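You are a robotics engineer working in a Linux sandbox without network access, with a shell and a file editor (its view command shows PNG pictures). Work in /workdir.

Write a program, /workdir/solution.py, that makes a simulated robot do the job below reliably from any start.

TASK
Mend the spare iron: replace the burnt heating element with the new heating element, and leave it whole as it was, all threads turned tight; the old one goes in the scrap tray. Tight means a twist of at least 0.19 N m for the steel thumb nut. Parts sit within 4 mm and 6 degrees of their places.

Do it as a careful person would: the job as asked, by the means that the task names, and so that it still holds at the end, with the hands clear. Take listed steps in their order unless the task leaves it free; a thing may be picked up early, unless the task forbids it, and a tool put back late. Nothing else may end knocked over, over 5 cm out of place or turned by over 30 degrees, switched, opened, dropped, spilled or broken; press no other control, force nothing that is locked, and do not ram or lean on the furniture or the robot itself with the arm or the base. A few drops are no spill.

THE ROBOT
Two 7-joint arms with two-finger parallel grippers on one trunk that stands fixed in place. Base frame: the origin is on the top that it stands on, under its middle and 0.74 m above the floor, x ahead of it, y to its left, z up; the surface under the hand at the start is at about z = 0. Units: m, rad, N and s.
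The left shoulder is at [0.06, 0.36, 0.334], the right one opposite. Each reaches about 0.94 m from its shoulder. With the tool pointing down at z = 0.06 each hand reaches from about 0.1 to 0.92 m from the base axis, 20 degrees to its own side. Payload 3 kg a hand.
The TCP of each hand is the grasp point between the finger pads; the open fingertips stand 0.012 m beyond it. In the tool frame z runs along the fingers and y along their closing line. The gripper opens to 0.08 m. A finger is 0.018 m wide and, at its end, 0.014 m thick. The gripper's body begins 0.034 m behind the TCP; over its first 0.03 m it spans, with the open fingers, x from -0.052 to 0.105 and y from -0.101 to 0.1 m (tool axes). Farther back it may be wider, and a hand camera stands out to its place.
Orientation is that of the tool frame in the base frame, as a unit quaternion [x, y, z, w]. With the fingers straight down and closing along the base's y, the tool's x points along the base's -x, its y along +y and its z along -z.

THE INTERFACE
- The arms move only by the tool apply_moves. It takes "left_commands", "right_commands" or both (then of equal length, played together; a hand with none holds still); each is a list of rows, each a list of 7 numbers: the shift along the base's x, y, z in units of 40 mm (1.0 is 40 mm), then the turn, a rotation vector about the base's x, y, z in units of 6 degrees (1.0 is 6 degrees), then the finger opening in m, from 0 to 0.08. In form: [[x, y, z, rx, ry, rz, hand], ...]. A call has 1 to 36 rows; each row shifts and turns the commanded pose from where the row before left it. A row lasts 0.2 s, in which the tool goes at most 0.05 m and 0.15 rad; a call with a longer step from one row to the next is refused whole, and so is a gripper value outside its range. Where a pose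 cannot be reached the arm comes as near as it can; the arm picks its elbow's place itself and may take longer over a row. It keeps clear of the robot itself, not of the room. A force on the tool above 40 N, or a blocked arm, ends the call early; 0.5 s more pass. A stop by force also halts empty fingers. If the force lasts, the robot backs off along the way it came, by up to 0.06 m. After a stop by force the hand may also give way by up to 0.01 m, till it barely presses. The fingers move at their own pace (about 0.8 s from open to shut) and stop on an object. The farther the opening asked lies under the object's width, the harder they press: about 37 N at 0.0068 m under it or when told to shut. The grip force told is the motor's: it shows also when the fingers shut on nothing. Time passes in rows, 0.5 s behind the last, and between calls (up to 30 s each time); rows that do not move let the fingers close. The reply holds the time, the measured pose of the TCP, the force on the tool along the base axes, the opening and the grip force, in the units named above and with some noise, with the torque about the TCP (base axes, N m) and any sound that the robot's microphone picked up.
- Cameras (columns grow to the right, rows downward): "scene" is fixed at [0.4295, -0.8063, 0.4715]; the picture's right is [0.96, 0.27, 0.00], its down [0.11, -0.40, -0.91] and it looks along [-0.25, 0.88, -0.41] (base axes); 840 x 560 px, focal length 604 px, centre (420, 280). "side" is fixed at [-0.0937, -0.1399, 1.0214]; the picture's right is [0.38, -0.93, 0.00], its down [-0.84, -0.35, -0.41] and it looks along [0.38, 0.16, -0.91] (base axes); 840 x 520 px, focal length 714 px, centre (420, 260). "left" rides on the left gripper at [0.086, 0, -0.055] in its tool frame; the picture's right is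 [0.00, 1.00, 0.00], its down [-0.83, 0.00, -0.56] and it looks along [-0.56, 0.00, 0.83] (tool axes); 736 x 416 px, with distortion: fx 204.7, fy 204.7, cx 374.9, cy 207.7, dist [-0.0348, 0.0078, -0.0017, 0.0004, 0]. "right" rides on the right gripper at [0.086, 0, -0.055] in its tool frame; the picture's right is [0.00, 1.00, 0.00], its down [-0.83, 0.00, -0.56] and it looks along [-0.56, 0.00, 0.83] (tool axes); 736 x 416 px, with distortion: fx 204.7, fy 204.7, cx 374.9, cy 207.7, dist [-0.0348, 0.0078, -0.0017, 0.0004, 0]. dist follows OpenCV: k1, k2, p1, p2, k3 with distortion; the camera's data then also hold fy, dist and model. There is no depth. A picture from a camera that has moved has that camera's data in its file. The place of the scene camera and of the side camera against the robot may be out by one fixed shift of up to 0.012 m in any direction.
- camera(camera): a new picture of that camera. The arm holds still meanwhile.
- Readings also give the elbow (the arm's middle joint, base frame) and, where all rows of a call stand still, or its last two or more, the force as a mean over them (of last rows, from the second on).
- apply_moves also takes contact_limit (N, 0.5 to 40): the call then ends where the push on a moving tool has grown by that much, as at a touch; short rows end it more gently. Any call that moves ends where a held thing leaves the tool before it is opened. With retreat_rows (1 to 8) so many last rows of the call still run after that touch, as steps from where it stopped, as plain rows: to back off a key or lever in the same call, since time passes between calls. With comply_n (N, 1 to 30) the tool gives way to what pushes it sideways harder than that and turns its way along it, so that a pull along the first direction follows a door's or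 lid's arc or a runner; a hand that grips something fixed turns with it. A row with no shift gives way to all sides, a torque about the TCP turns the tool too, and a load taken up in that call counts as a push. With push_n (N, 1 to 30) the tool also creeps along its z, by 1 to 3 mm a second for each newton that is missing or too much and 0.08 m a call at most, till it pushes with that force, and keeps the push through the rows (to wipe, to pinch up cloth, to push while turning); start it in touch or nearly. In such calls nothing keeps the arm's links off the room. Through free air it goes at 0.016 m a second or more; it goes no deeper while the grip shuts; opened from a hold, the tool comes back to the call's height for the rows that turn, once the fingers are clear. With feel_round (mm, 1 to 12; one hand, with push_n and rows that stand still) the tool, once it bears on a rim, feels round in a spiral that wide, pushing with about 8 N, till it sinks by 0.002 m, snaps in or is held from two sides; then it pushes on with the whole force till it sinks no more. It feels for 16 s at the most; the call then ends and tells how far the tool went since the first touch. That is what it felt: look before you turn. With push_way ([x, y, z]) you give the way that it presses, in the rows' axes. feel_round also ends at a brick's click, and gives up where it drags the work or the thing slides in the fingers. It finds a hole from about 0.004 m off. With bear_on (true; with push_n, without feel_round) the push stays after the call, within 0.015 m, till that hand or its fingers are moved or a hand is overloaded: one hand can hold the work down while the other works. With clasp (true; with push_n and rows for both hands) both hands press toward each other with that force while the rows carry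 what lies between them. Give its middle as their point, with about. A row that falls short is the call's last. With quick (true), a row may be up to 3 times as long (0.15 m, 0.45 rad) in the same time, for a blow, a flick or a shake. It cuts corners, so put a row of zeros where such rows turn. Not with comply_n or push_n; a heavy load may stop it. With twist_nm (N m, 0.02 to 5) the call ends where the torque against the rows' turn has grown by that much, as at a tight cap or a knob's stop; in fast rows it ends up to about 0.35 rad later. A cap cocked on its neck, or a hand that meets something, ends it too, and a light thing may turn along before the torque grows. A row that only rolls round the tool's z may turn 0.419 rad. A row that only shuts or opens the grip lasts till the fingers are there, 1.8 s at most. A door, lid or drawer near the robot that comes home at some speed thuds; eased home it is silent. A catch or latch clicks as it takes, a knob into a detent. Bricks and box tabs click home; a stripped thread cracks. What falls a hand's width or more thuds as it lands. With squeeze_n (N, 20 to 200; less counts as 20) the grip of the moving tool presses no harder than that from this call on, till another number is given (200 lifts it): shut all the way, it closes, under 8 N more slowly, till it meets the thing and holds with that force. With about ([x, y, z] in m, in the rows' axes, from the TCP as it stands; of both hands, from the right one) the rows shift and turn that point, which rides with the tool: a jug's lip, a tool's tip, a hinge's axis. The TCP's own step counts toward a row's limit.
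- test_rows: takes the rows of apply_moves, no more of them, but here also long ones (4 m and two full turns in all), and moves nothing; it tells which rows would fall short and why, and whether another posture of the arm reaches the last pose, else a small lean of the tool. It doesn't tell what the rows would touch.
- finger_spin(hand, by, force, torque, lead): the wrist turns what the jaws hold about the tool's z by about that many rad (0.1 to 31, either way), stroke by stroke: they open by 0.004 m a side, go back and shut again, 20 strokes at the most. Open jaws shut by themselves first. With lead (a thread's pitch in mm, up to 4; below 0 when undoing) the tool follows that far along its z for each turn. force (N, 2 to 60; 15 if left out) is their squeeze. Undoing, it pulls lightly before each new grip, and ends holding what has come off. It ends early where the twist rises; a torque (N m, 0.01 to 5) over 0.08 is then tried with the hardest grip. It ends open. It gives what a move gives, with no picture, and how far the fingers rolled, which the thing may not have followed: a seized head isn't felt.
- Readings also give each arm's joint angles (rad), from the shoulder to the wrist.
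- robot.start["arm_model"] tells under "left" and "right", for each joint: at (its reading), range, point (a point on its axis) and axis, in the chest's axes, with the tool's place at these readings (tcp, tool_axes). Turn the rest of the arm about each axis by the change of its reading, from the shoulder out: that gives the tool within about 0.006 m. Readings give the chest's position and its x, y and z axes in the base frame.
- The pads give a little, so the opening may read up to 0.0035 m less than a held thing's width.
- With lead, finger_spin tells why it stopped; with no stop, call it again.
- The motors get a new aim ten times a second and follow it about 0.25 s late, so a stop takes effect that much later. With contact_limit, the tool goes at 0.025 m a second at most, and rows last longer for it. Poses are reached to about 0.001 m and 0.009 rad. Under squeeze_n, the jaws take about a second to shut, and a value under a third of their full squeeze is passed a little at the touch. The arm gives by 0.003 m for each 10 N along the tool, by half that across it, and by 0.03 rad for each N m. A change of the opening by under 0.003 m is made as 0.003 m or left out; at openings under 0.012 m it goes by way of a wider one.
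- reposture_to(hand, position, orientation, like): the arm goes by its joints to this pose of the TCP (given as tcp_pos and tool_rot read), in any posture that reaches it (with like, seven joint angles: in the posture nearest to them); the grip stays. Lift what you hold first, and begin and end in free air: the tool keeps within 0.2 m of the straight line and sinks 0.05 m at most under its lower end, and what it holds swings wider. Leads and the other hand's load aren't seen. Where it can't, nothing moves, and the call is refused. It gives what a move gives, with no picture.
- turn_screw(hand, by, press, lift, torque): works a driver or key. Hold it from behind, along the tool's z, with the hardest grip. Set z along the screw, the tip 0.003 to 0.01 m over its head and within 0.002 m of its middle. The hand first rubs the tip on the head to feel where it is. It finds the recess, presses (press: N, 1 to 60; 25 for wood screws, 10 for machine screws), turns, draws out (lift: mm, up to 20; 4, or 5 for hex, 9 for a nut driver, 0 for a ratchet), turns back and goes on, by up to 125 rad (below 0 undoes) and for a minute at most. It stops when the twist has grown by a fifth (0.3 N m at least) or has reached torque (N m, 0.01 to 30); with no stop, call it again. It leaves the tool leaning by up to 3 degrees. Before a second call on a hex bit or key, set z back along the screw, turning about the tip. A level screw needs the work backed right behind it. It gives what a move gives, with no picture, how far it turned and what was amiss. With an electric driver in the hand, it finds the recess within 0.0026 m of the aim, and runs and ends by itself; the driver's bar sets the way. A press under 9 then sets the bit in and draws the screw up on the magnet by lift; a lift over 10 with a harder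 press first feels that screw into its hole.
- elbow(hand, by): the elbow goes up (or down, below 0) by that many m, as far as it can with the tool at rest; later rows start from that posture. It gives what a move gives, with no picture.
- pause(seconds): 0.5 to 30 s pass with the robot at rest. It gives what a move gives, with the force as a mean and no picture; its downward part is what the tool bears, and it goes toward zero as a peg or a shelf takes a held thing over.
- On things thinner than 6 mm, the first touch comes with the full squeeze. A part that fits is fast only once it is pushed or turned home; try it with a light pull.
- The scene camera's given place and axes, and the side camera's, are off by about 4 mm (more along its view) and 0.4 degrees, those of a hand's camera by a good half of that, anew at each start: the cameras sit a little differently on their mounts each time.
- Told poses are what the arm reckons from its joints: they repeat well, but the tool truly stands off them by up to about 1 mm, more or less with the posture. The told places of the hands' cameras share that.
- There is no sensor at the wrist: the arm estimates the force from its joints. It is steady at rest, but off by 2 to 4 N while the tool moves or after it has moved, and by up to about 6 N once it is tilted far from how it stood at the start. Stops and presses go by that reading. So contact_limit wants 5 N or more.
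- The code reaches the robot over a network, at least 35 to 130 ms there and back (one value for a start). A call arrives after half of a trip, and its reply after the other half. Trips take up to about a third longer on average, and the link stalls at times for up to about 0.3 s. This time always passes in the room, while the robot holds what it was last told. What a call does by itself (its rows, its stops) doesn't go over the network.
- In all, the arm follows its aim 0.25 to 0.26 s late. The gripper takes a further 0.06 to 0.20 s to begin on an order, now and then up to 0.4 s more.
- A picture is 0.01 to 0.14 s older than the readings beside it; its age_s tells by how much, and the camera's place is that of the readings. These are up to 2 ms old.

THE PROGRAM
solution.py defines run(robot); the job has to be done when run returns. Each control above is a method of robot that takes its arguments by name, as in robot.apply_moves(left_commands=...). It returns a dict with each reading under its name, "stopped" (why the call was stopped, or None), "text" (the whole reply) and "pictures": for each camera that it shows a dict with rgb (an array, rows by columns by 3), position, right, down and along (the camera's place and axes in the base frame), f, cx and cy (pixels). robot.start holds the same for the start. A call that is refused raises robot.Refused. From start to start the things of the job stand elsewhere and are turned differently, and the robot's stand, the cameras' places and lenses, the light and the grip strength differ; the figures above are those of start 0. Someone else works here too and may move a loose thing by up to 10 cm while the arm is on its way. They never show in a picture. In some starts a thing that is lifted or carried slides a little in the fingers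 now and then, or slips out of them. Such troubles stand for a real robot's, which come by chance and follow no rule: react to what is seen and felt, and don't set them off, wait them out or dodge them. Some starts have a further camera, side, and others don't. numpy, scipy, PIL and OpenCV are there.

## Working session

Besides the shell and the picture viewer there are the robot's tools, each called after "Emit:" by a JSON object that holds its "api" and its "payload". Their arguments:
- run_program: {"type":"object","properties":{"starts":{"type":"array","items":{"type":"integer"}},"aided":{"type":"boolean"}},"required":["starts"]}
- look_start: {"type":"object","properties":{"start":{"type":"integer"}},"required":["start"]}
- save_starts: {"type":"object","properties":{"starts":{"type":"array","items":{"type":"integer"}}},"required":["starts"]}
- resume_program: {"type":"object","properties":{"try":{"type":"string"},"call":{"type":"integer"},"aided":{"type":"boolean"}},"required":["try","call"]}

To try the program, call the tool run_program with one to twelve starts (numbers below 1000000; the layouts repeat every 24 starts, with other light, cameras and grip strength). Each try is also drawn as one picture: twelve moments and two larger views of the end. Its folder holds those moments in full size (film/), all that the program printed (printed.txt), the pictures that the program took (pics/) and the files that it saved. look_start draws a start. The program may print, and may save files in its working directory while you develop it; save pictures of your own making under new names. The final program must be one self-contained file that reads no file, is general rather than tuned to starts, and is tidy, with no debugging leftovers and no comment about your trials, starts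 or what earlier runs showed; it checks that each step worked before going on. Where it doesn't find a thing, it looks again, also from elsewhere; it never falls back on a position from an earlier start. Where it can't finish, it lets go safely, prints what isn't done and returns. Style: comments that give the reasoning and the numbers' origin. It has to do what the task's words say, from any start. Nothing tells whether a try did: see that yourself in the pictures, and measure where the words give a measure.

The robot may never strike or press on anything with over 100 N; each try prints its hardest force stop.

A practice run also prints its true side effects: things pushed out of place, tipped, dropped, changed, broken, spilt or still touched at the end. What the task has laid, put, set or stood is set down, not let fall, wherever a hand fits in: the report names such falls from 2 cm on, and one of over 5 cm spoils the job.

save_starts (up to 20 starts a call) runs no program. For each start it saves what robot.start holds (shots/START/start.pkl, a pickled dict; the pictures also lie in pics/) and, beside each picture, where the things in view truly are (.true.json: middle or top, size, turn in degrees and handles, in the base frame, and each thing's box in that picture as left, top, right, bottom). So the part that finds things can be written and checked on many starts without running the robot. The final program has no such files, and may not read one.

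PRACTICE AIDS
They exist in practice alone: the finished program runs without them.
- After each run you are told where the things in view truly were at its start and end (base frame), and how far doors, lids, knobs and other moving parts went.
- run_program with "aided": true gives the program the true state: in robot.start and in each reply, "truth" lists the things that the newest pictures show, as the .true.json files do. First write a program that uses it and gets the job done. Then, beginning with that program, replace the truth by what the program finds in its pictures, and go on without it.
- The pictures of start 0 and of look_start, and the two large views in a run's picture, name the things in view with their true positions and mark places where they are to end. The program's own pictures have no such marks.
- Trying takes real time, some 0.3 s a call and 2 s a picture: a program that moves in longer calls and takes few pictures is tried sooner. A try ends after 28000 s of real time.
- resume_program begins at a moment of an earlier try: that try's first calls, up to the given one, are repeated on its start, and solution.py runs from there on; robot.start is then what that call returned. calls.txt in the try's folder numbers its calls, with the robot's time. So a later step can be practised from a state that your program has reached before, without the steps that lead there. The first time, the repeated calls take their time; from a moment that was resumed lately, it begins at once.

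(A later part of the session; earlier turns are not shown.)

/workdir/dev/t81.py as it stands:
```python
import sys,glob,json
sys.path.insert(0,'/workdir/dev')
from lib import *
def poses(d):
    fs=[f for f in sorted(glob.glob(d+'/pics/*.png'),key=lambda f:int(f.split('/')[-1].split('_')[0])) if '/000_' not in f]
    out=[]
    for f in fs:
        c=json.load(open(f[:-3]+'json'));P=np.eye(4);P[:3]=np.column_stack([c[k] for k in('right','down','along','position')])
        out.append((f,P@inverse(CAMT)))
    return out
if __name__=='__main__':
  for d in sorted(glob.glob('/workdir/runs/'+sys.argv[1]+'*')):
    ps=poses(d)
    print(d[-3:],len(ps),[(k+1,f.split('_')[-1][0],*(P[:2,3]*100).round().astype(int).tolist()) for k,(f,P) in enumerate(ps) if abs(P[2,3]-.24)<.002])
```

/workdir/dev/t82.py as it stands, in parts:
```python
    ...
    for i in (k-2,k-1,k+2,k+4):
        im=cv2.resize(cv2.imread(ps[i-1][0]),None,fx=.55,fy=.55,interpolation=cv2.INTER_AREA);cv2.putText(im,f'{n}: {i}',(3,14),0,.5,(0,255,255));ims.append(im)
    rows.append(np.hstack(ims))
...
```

View /workdir/runs/047_start175/film.png

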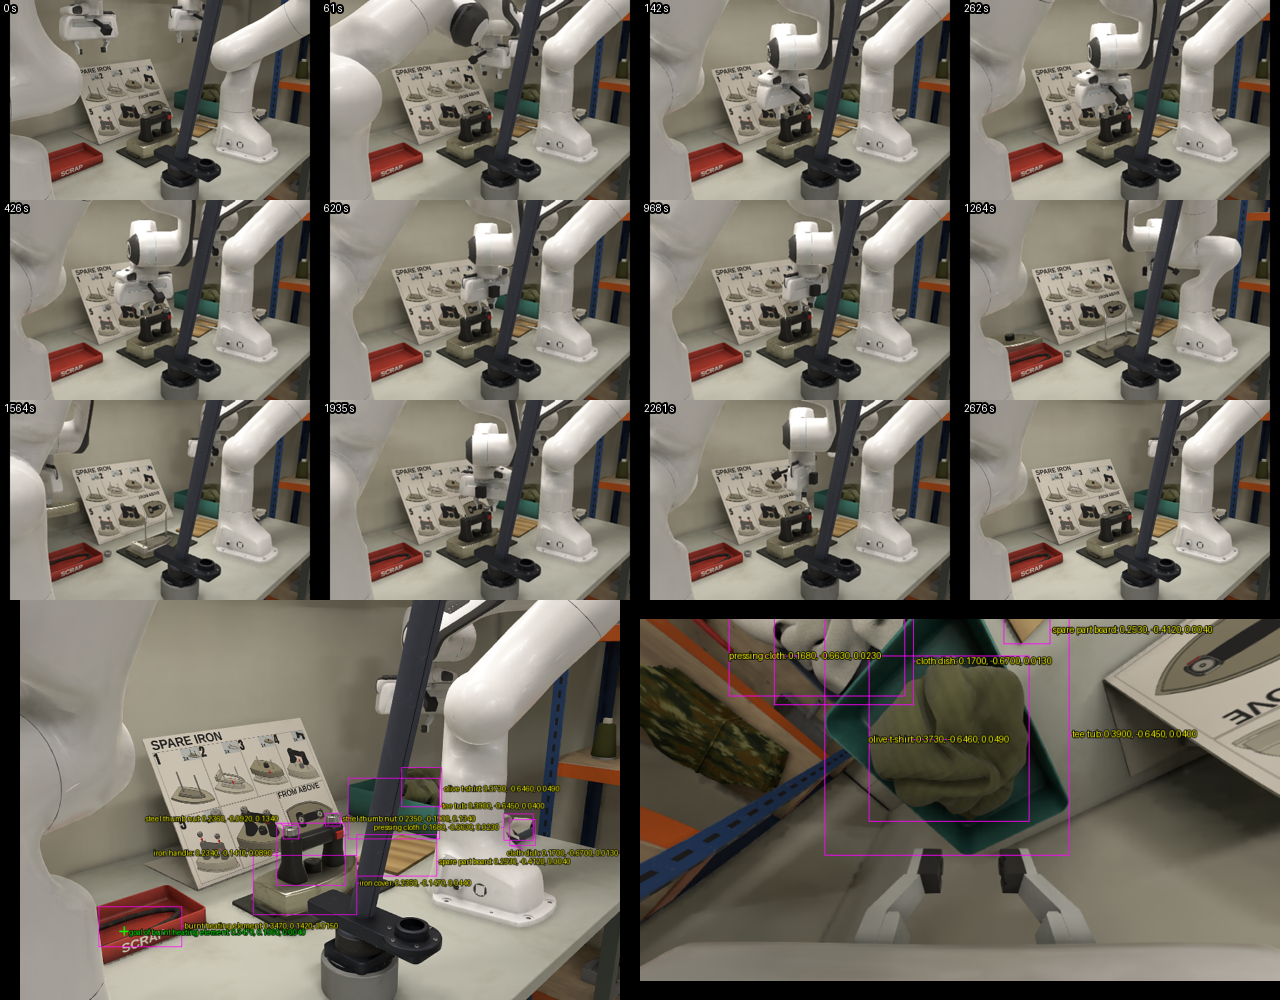

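```bash
cd /workdir/dev; python3 sh.py /workdir/runs/047_start175 '[85,86,87,88,89,91,92,93,96]' 3 .72; cp a.jpg b.jpg; python3 - <<'E'
from t81 import *
L=[l.split() for l in open('/workdir/runs/047_start175/calls.txt')]
for a,b in ((96,110),(393,445)):
    print(' '.join(f"{l[0]}{l[3][0]}{float(l[1])-float(p[1]):.1f}" for p,l in zip(L,L[1:]) if a<=int(l[0])<=b))
rows=[]
for n,k in ((174,42),(174,107),(175,24),(178,90),(180,72),(181,44),(185,130)):
    ps=poses(f'/workdir/runs/047_start{n}')
    print(n,' '.join(f"{i+1}{tuple((P[:3,3]*1000).round().astype(int).tolist())}".replace(' ','') for i,(f,P) in enumerate(ps) if k-5<=i<=k+13))
    ims=[]
    for i in (k-2,k-1,k+3,k+4):
        im=cv2.resize(cv2.imread(ps[i-1][0]),None,fx=.5,fy=.5,interpolation=cv2.INTER_AREA);cv2.putText(im,f'{n}: {i}',(3,14),0,.5,(0,255,255));ims.append(im)
    rows.append(np.hstack(ims))
cv2.imwrite('a.jpg',np.vstack(rows))
E
sed -n '/def set_down/,/def bring/p' ../src/g_job.py
```

```text
96c0.1 97a5.4 98e1.2 99a1.8 100c0.1 101a2.8 102a2.5 103a1.6 104a5.2 105a3.2 106a2.0 107c0.1 108c0.1 109c2.0 110a3.2
393c0.1 394a3.7 395c0.1 396a3.5 397a2.0 398a1.2 399c0.1 400a3.3 401a5.3 402c0.1 403a3.3 404a4.7 405a1.2 406c0.1 407a3.6 408a1.9 409a1.8 410a1.4 411c0.1 412a8.9 413a2.9 414c0.1 415a1.9 416a2.2 417c0.1 418a1.3 419a1.8 420a1.3 421a1.6 422a5.3 423c0.1 424e7.6 425a2.6 426a1.8 427c0.2 428a3.4 429a1.4 430c0.2 431a25.8 432a3.0 433e1.3 434a1.4 435c0.1 436a1.9 437a2.4 438c0.1 439a2.0 440a3.0 441a1.3 442c0.1 443a8.8 444e1.2 445a1.7
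174 38(381,447,66) 39(381,446,57) 40(335,-40,164) 41(335,-41,114) 42(380,264,240) 43(380,264,240) 44(380,264,240) 45(338,-52,195) 46(338,-52,194) 47(335,-41,166) 48(335,-41,115) 49(334,-40,222) 50(560,416,114) 51(560,415,113) 52(335,-40,118) 53(334,-41,67) 54(333,-41,209) 55(548,255,99) 56(548,255,89)
174 103(334,-49,190) 104(334,-49,190) 105(381,445,67) 106(381,446,16) 107(382,262,240) 108(382,262,240) 109(382,262,240) 110(381,446,104) 111(381,446,104) 112(381,446,104) 113(379,446,66) 114(379,446,65) 115(381,446,239) 116(377,448,65) 117(378,447,66) 118(380,446,67) 119(381,445,17) 120(381,446,66) 121(333,-89,178)
175 20(234,-92,149) 21(236,-91,149) 22(234,-91,184) 23(310,16,67) 24(348,157,240) 25(348,157,240) 26(348,157,240) 27(309,15,79) 28(309,15,79) 29(236,-190,193) 30(235,-189,143) 31(234,-190,143) 32(235,-190,143) 33(235,-189,144) 34(235,-190,143) 35(235,-189,144) 36(235,-190,144) 37(235,-189,145) 38(235,-190,145)
178 86(255,-10,88) 87(234,-98,189) 88(235,-97,190) 89(510,233,99) 90(316,186,240) 91(316,186,240) 92(317,186,240) 93(465,253,137) 94(535,293,137) 95(539,297,102) 96(537,298,52) 97(537,297,102) 98(508,233,102) 99(508,233,92) 100(505,228,137) 101(505,228,137) 102(508,233,100) 103(509,233,51) 104(509,233,100)
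180 68(234,-49,190) 69(234,-50,189) 70(477,180,100) 71(477,180,50) 72(325,269,240) 73(325,269,240) 74(325,268,240) 75(472,175,139) 76(471,175,138) 77(476,180,99) 78(476,180,49) 79(476,181,100) 80(234,-40,209) 81(234,-41,209) 82(234,-40,168) 83(234,-40,142) 84(234,-40,77) 85(232,-40,108) 86(235,-50,190)
181 40(235,-89,146) 41(235,-89,149) 42(234,-89,148) 43(234,-89,184) 44(266,155,240) 45(266,155,240) 46(266,155,240) 47(292,-11,234) 48(291,-12,235) 49(291,-12,235) 50(233,-137,158) 51(233,-137,159) 52(312,-119,118) 53(342,-10,118) 54(274,-43,120) 55(274,-42,71) 56(274,-41,177) 57(374,100,68) 58(374,100,59)
185 126(284,-90,184) 127(284,-50,190) 128(284,-50,190) 129(360,115,67) 130(356,268,240) 131(356,268,240) 132(356,268,240) 133(400,185,67) 134(291,154,66) 135(291,154,66) 136(447,94,66) 137(367,94,65) 138(439,95,67) 139(440,96,16) 140(439,95,66) 141(283,8,178) 142(282,7,178) 143(283,7,165) 144(283,8,188)
    def set_down(self, base, seat):
        """Lowers the held part till it touches; tells whether that was where it should."""
        arm = self.arm
        home = base.pose @ seat @ inverse(arm.load.pose)
        # On the bench it may come to rest on the spare part board, or a nut may have slid unseen.
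        spare = 0.003 + LEVELS[2] * (base is self.bench)
        if not arm.feel(shift(z=spare) @ home):
            arm.feel(shift(z=-0.003) @ home, 0.001)
        return arm.pose[2, 3] < home[2, 3] + spare + 0.001

    def slip_on(self, seat):
        """Lowers the held part into the iron; tells whether its grip let it get there.
        It is never pressed while it catches: that would twist it in the fingers."""
        arm, part, goal = self.arm, self.arm.part, self.sole.pose @ seat
        entry = part.entry - seat[2, 3]
        # The height to go to, the stride, and the touch. It goes slowly past the studs' tips
        # and the shoulders 15 mm under them, and at the end. On the studs it rubs a little.
        stages = ((entry + 0.008, 0.005, 6), (max(entry - 0.019, -0.001), 0.001, 6),
                  (0.008, 0.004, 9), (-0.001, 0.001, 9))

        def left():
            return arm.pose[2, 3] - (goal @ inverse(arm.load.pose))[2, 3]

        for aside in RETRIES:
            for rise, stride, limit in stages:
                if left() > rise + 0.003:
                    self.weigh()
                    home = pose_of(aside) @ goal @ inverse(arm.load.pose)
                    arm.move(at_height(home, arm.pose[2, 3]))
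                    if not self.workable(arm, part, goal, arm.hold, BARE):
                        return False
                    if arm.feel(shift(z=rise) @ home, stride, limit):
                        break
            if left() < 0.002:
                return True
            arm.move(shift(z=0.005) @ arm.pose)
        arm.move(at_height(arm.pose, (self.above(part, goal) @ arm.hold.pose)[2, 3]), stride=0.012)
        raise Astray(self.sole, f"does not take the {part.name}")

    def put(self, goals):
        """Carries the held part to one of its goals, or else to a stopover, and lets go once it rests there."""
        arm, part, grip = self.arm, self.arm.part, self.arm.hold
        direct = arm.grip in part.grips and self.choose(arm, part, arm.pose, grip, goals, AMPLE, SCANT, BARE)
        choice = direct or self.choose(arm, part, arm.pose, grip, self.stopovers(part, grip, goals), AMPLE, SCANT, BARE)
        if not choice:     # so it is laid down anyhow, by an upright hand, and taken anew
            seats = [spot @ shift(z=z) @ part.tipped(grip, grip.slant)
                     for z in (0, 0.006, 0.012) for spot in self.free_spots(part)]
            choice = self.choose(arm, part, arm.pose, grip, self.asides(part, seats), BARE)
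        if not choice:
            raise Trouble(f"the {part.name} can't be set down as it sits in the fingers")
        base, seat = choice
        self.travel(self.above(part, base.pose @ seat) @ grip.pose)
        arm.prepare(base.pose @ seat @ grip.pose)
        view = self.weigh()
        if base is self.sole and self.cover in self.seated():
            self.track(self.cover, [view], SETTLED)
        if base is not self.bench:
            self.track(base, [view], SETTLED)
        goal = base.pose @ seat
        if not self.workable(arm, part, goal, arm.hold, BARE):
            return     # it has slid on the way, so the place has to be chosen anew
        high = self.above(part, goal) @ arm.hold.pose
        arm.move(high)
        if not (self.slip_on(seat) if base is self.sole else self.set_down(base, seat)):
            arm.move(at_height(arm.pose, high[2, 3]), stride=0.012)
            self.weigh()
            return
        arm.forget()
        arm.jaws(grip.opening)
        arm.move(self.leaving(part, arm.pose))
        part.pose, part.fallen = goal, False
        if direct:
            self.track(part, [arm.view()])
        else:
            self.find_part(part)

    def bring(self, part, goals, near):
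```

View /workdir/dev/b.jpg

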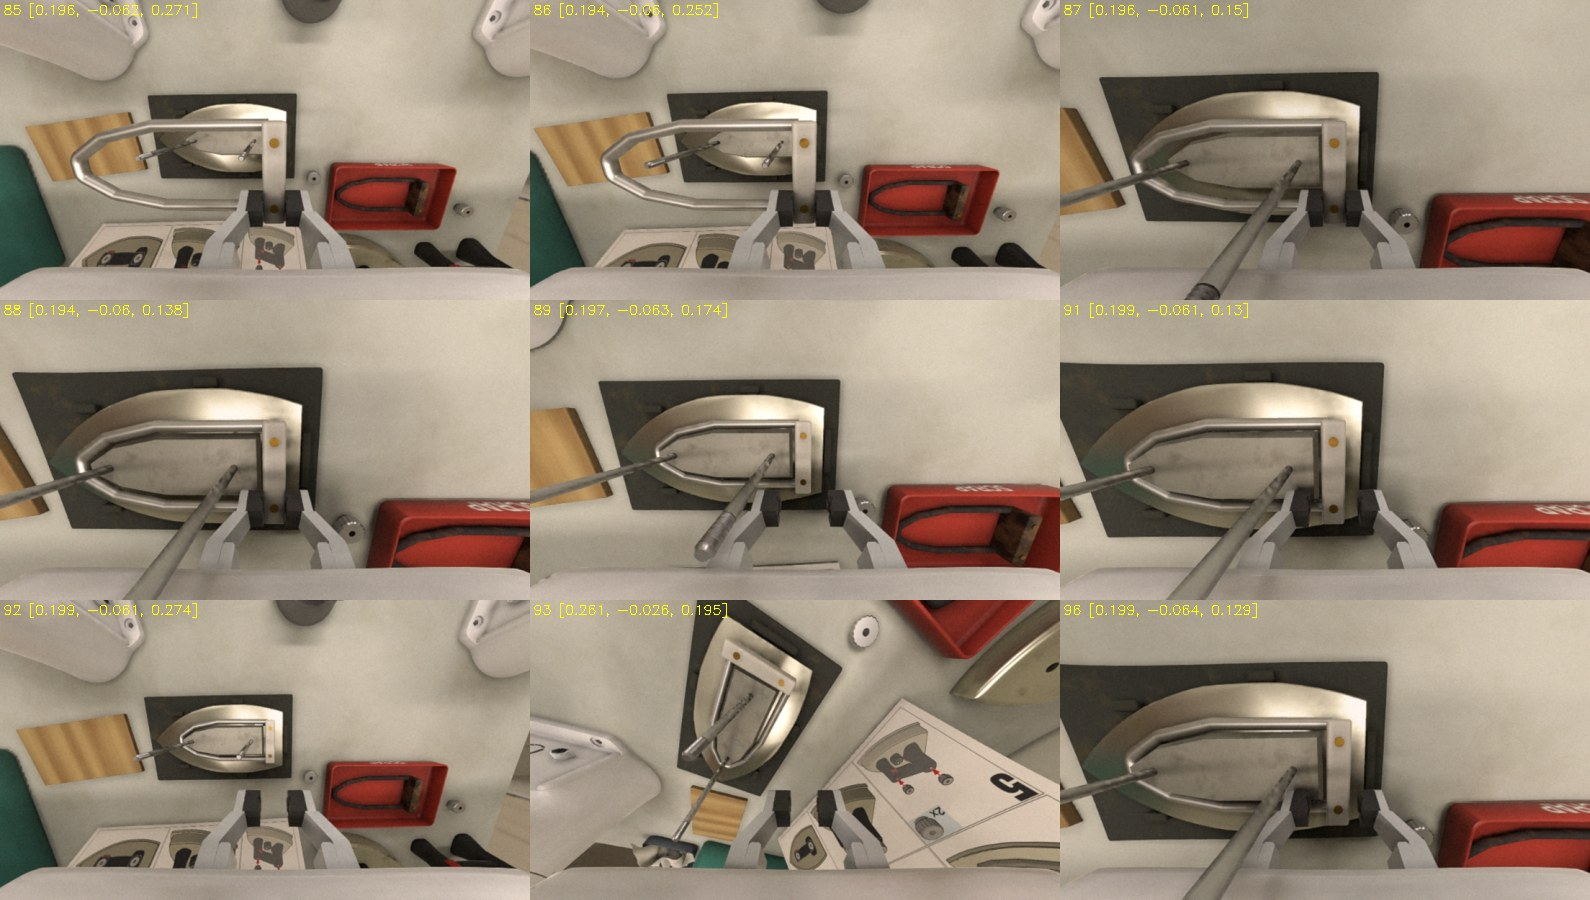

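View /workdir/dev/a.jpg

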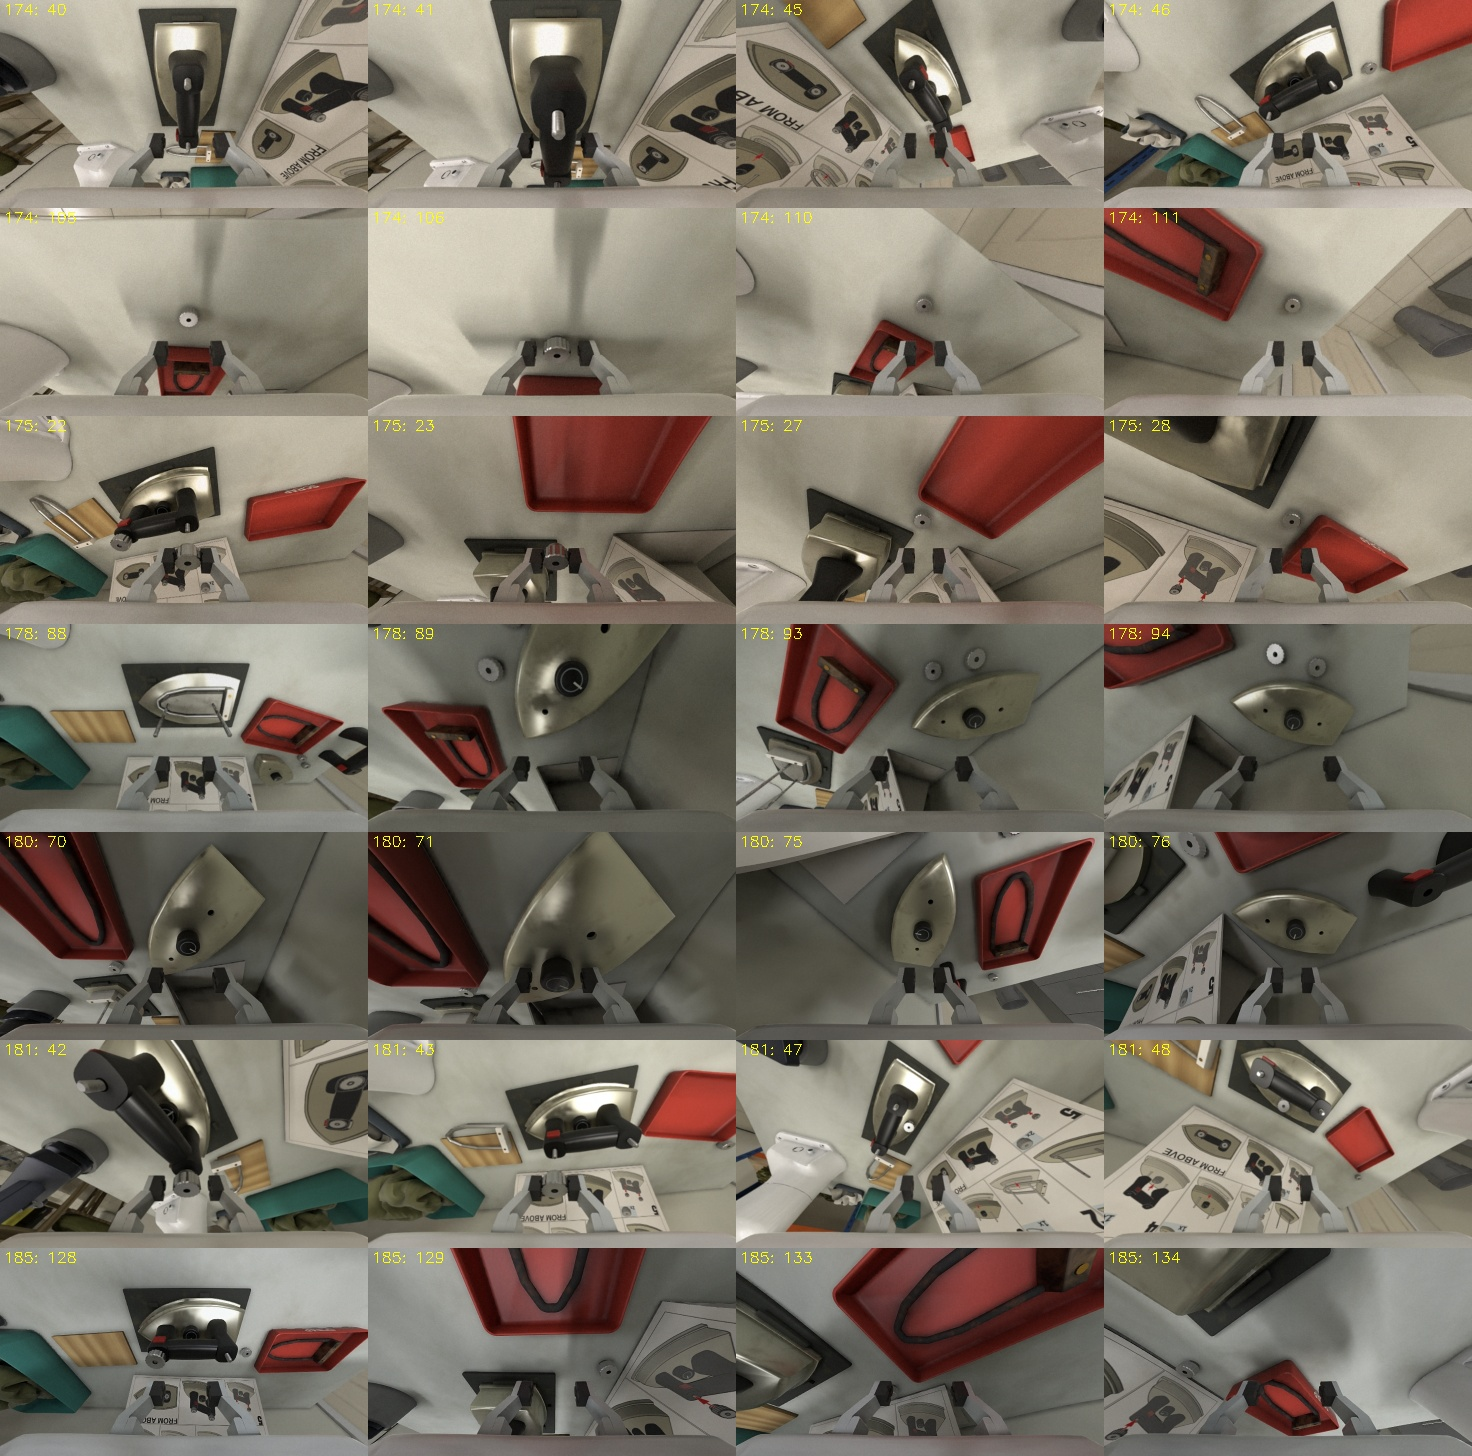

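```bash
cd /workdir; cmp solution.py runs/047_start185/solution.py && cmp solution.py dev/final_044.py && echo "solution.py is the tested file"; grep -n -i -E "open\(|pickle|truth|\.json|imwrite|start [0-9]|trial|earlier run|debug|TODO" solution.py; grep -n "print(" solution.py; grep -n -E "^(import|from) " solution.py
```

```text
solution.py is the tested file
1817:        print(f"Stopped because {trouble}. Not done: {'; '.join(job.undone)}.")
14:import contextlib
15:import copy
16:import functools
17:import itertools
19:import cv2
20:import numpy as np
21:from scipy.spatial import ConvexHull
22:from scipy.spatial.transform import Rotation
```

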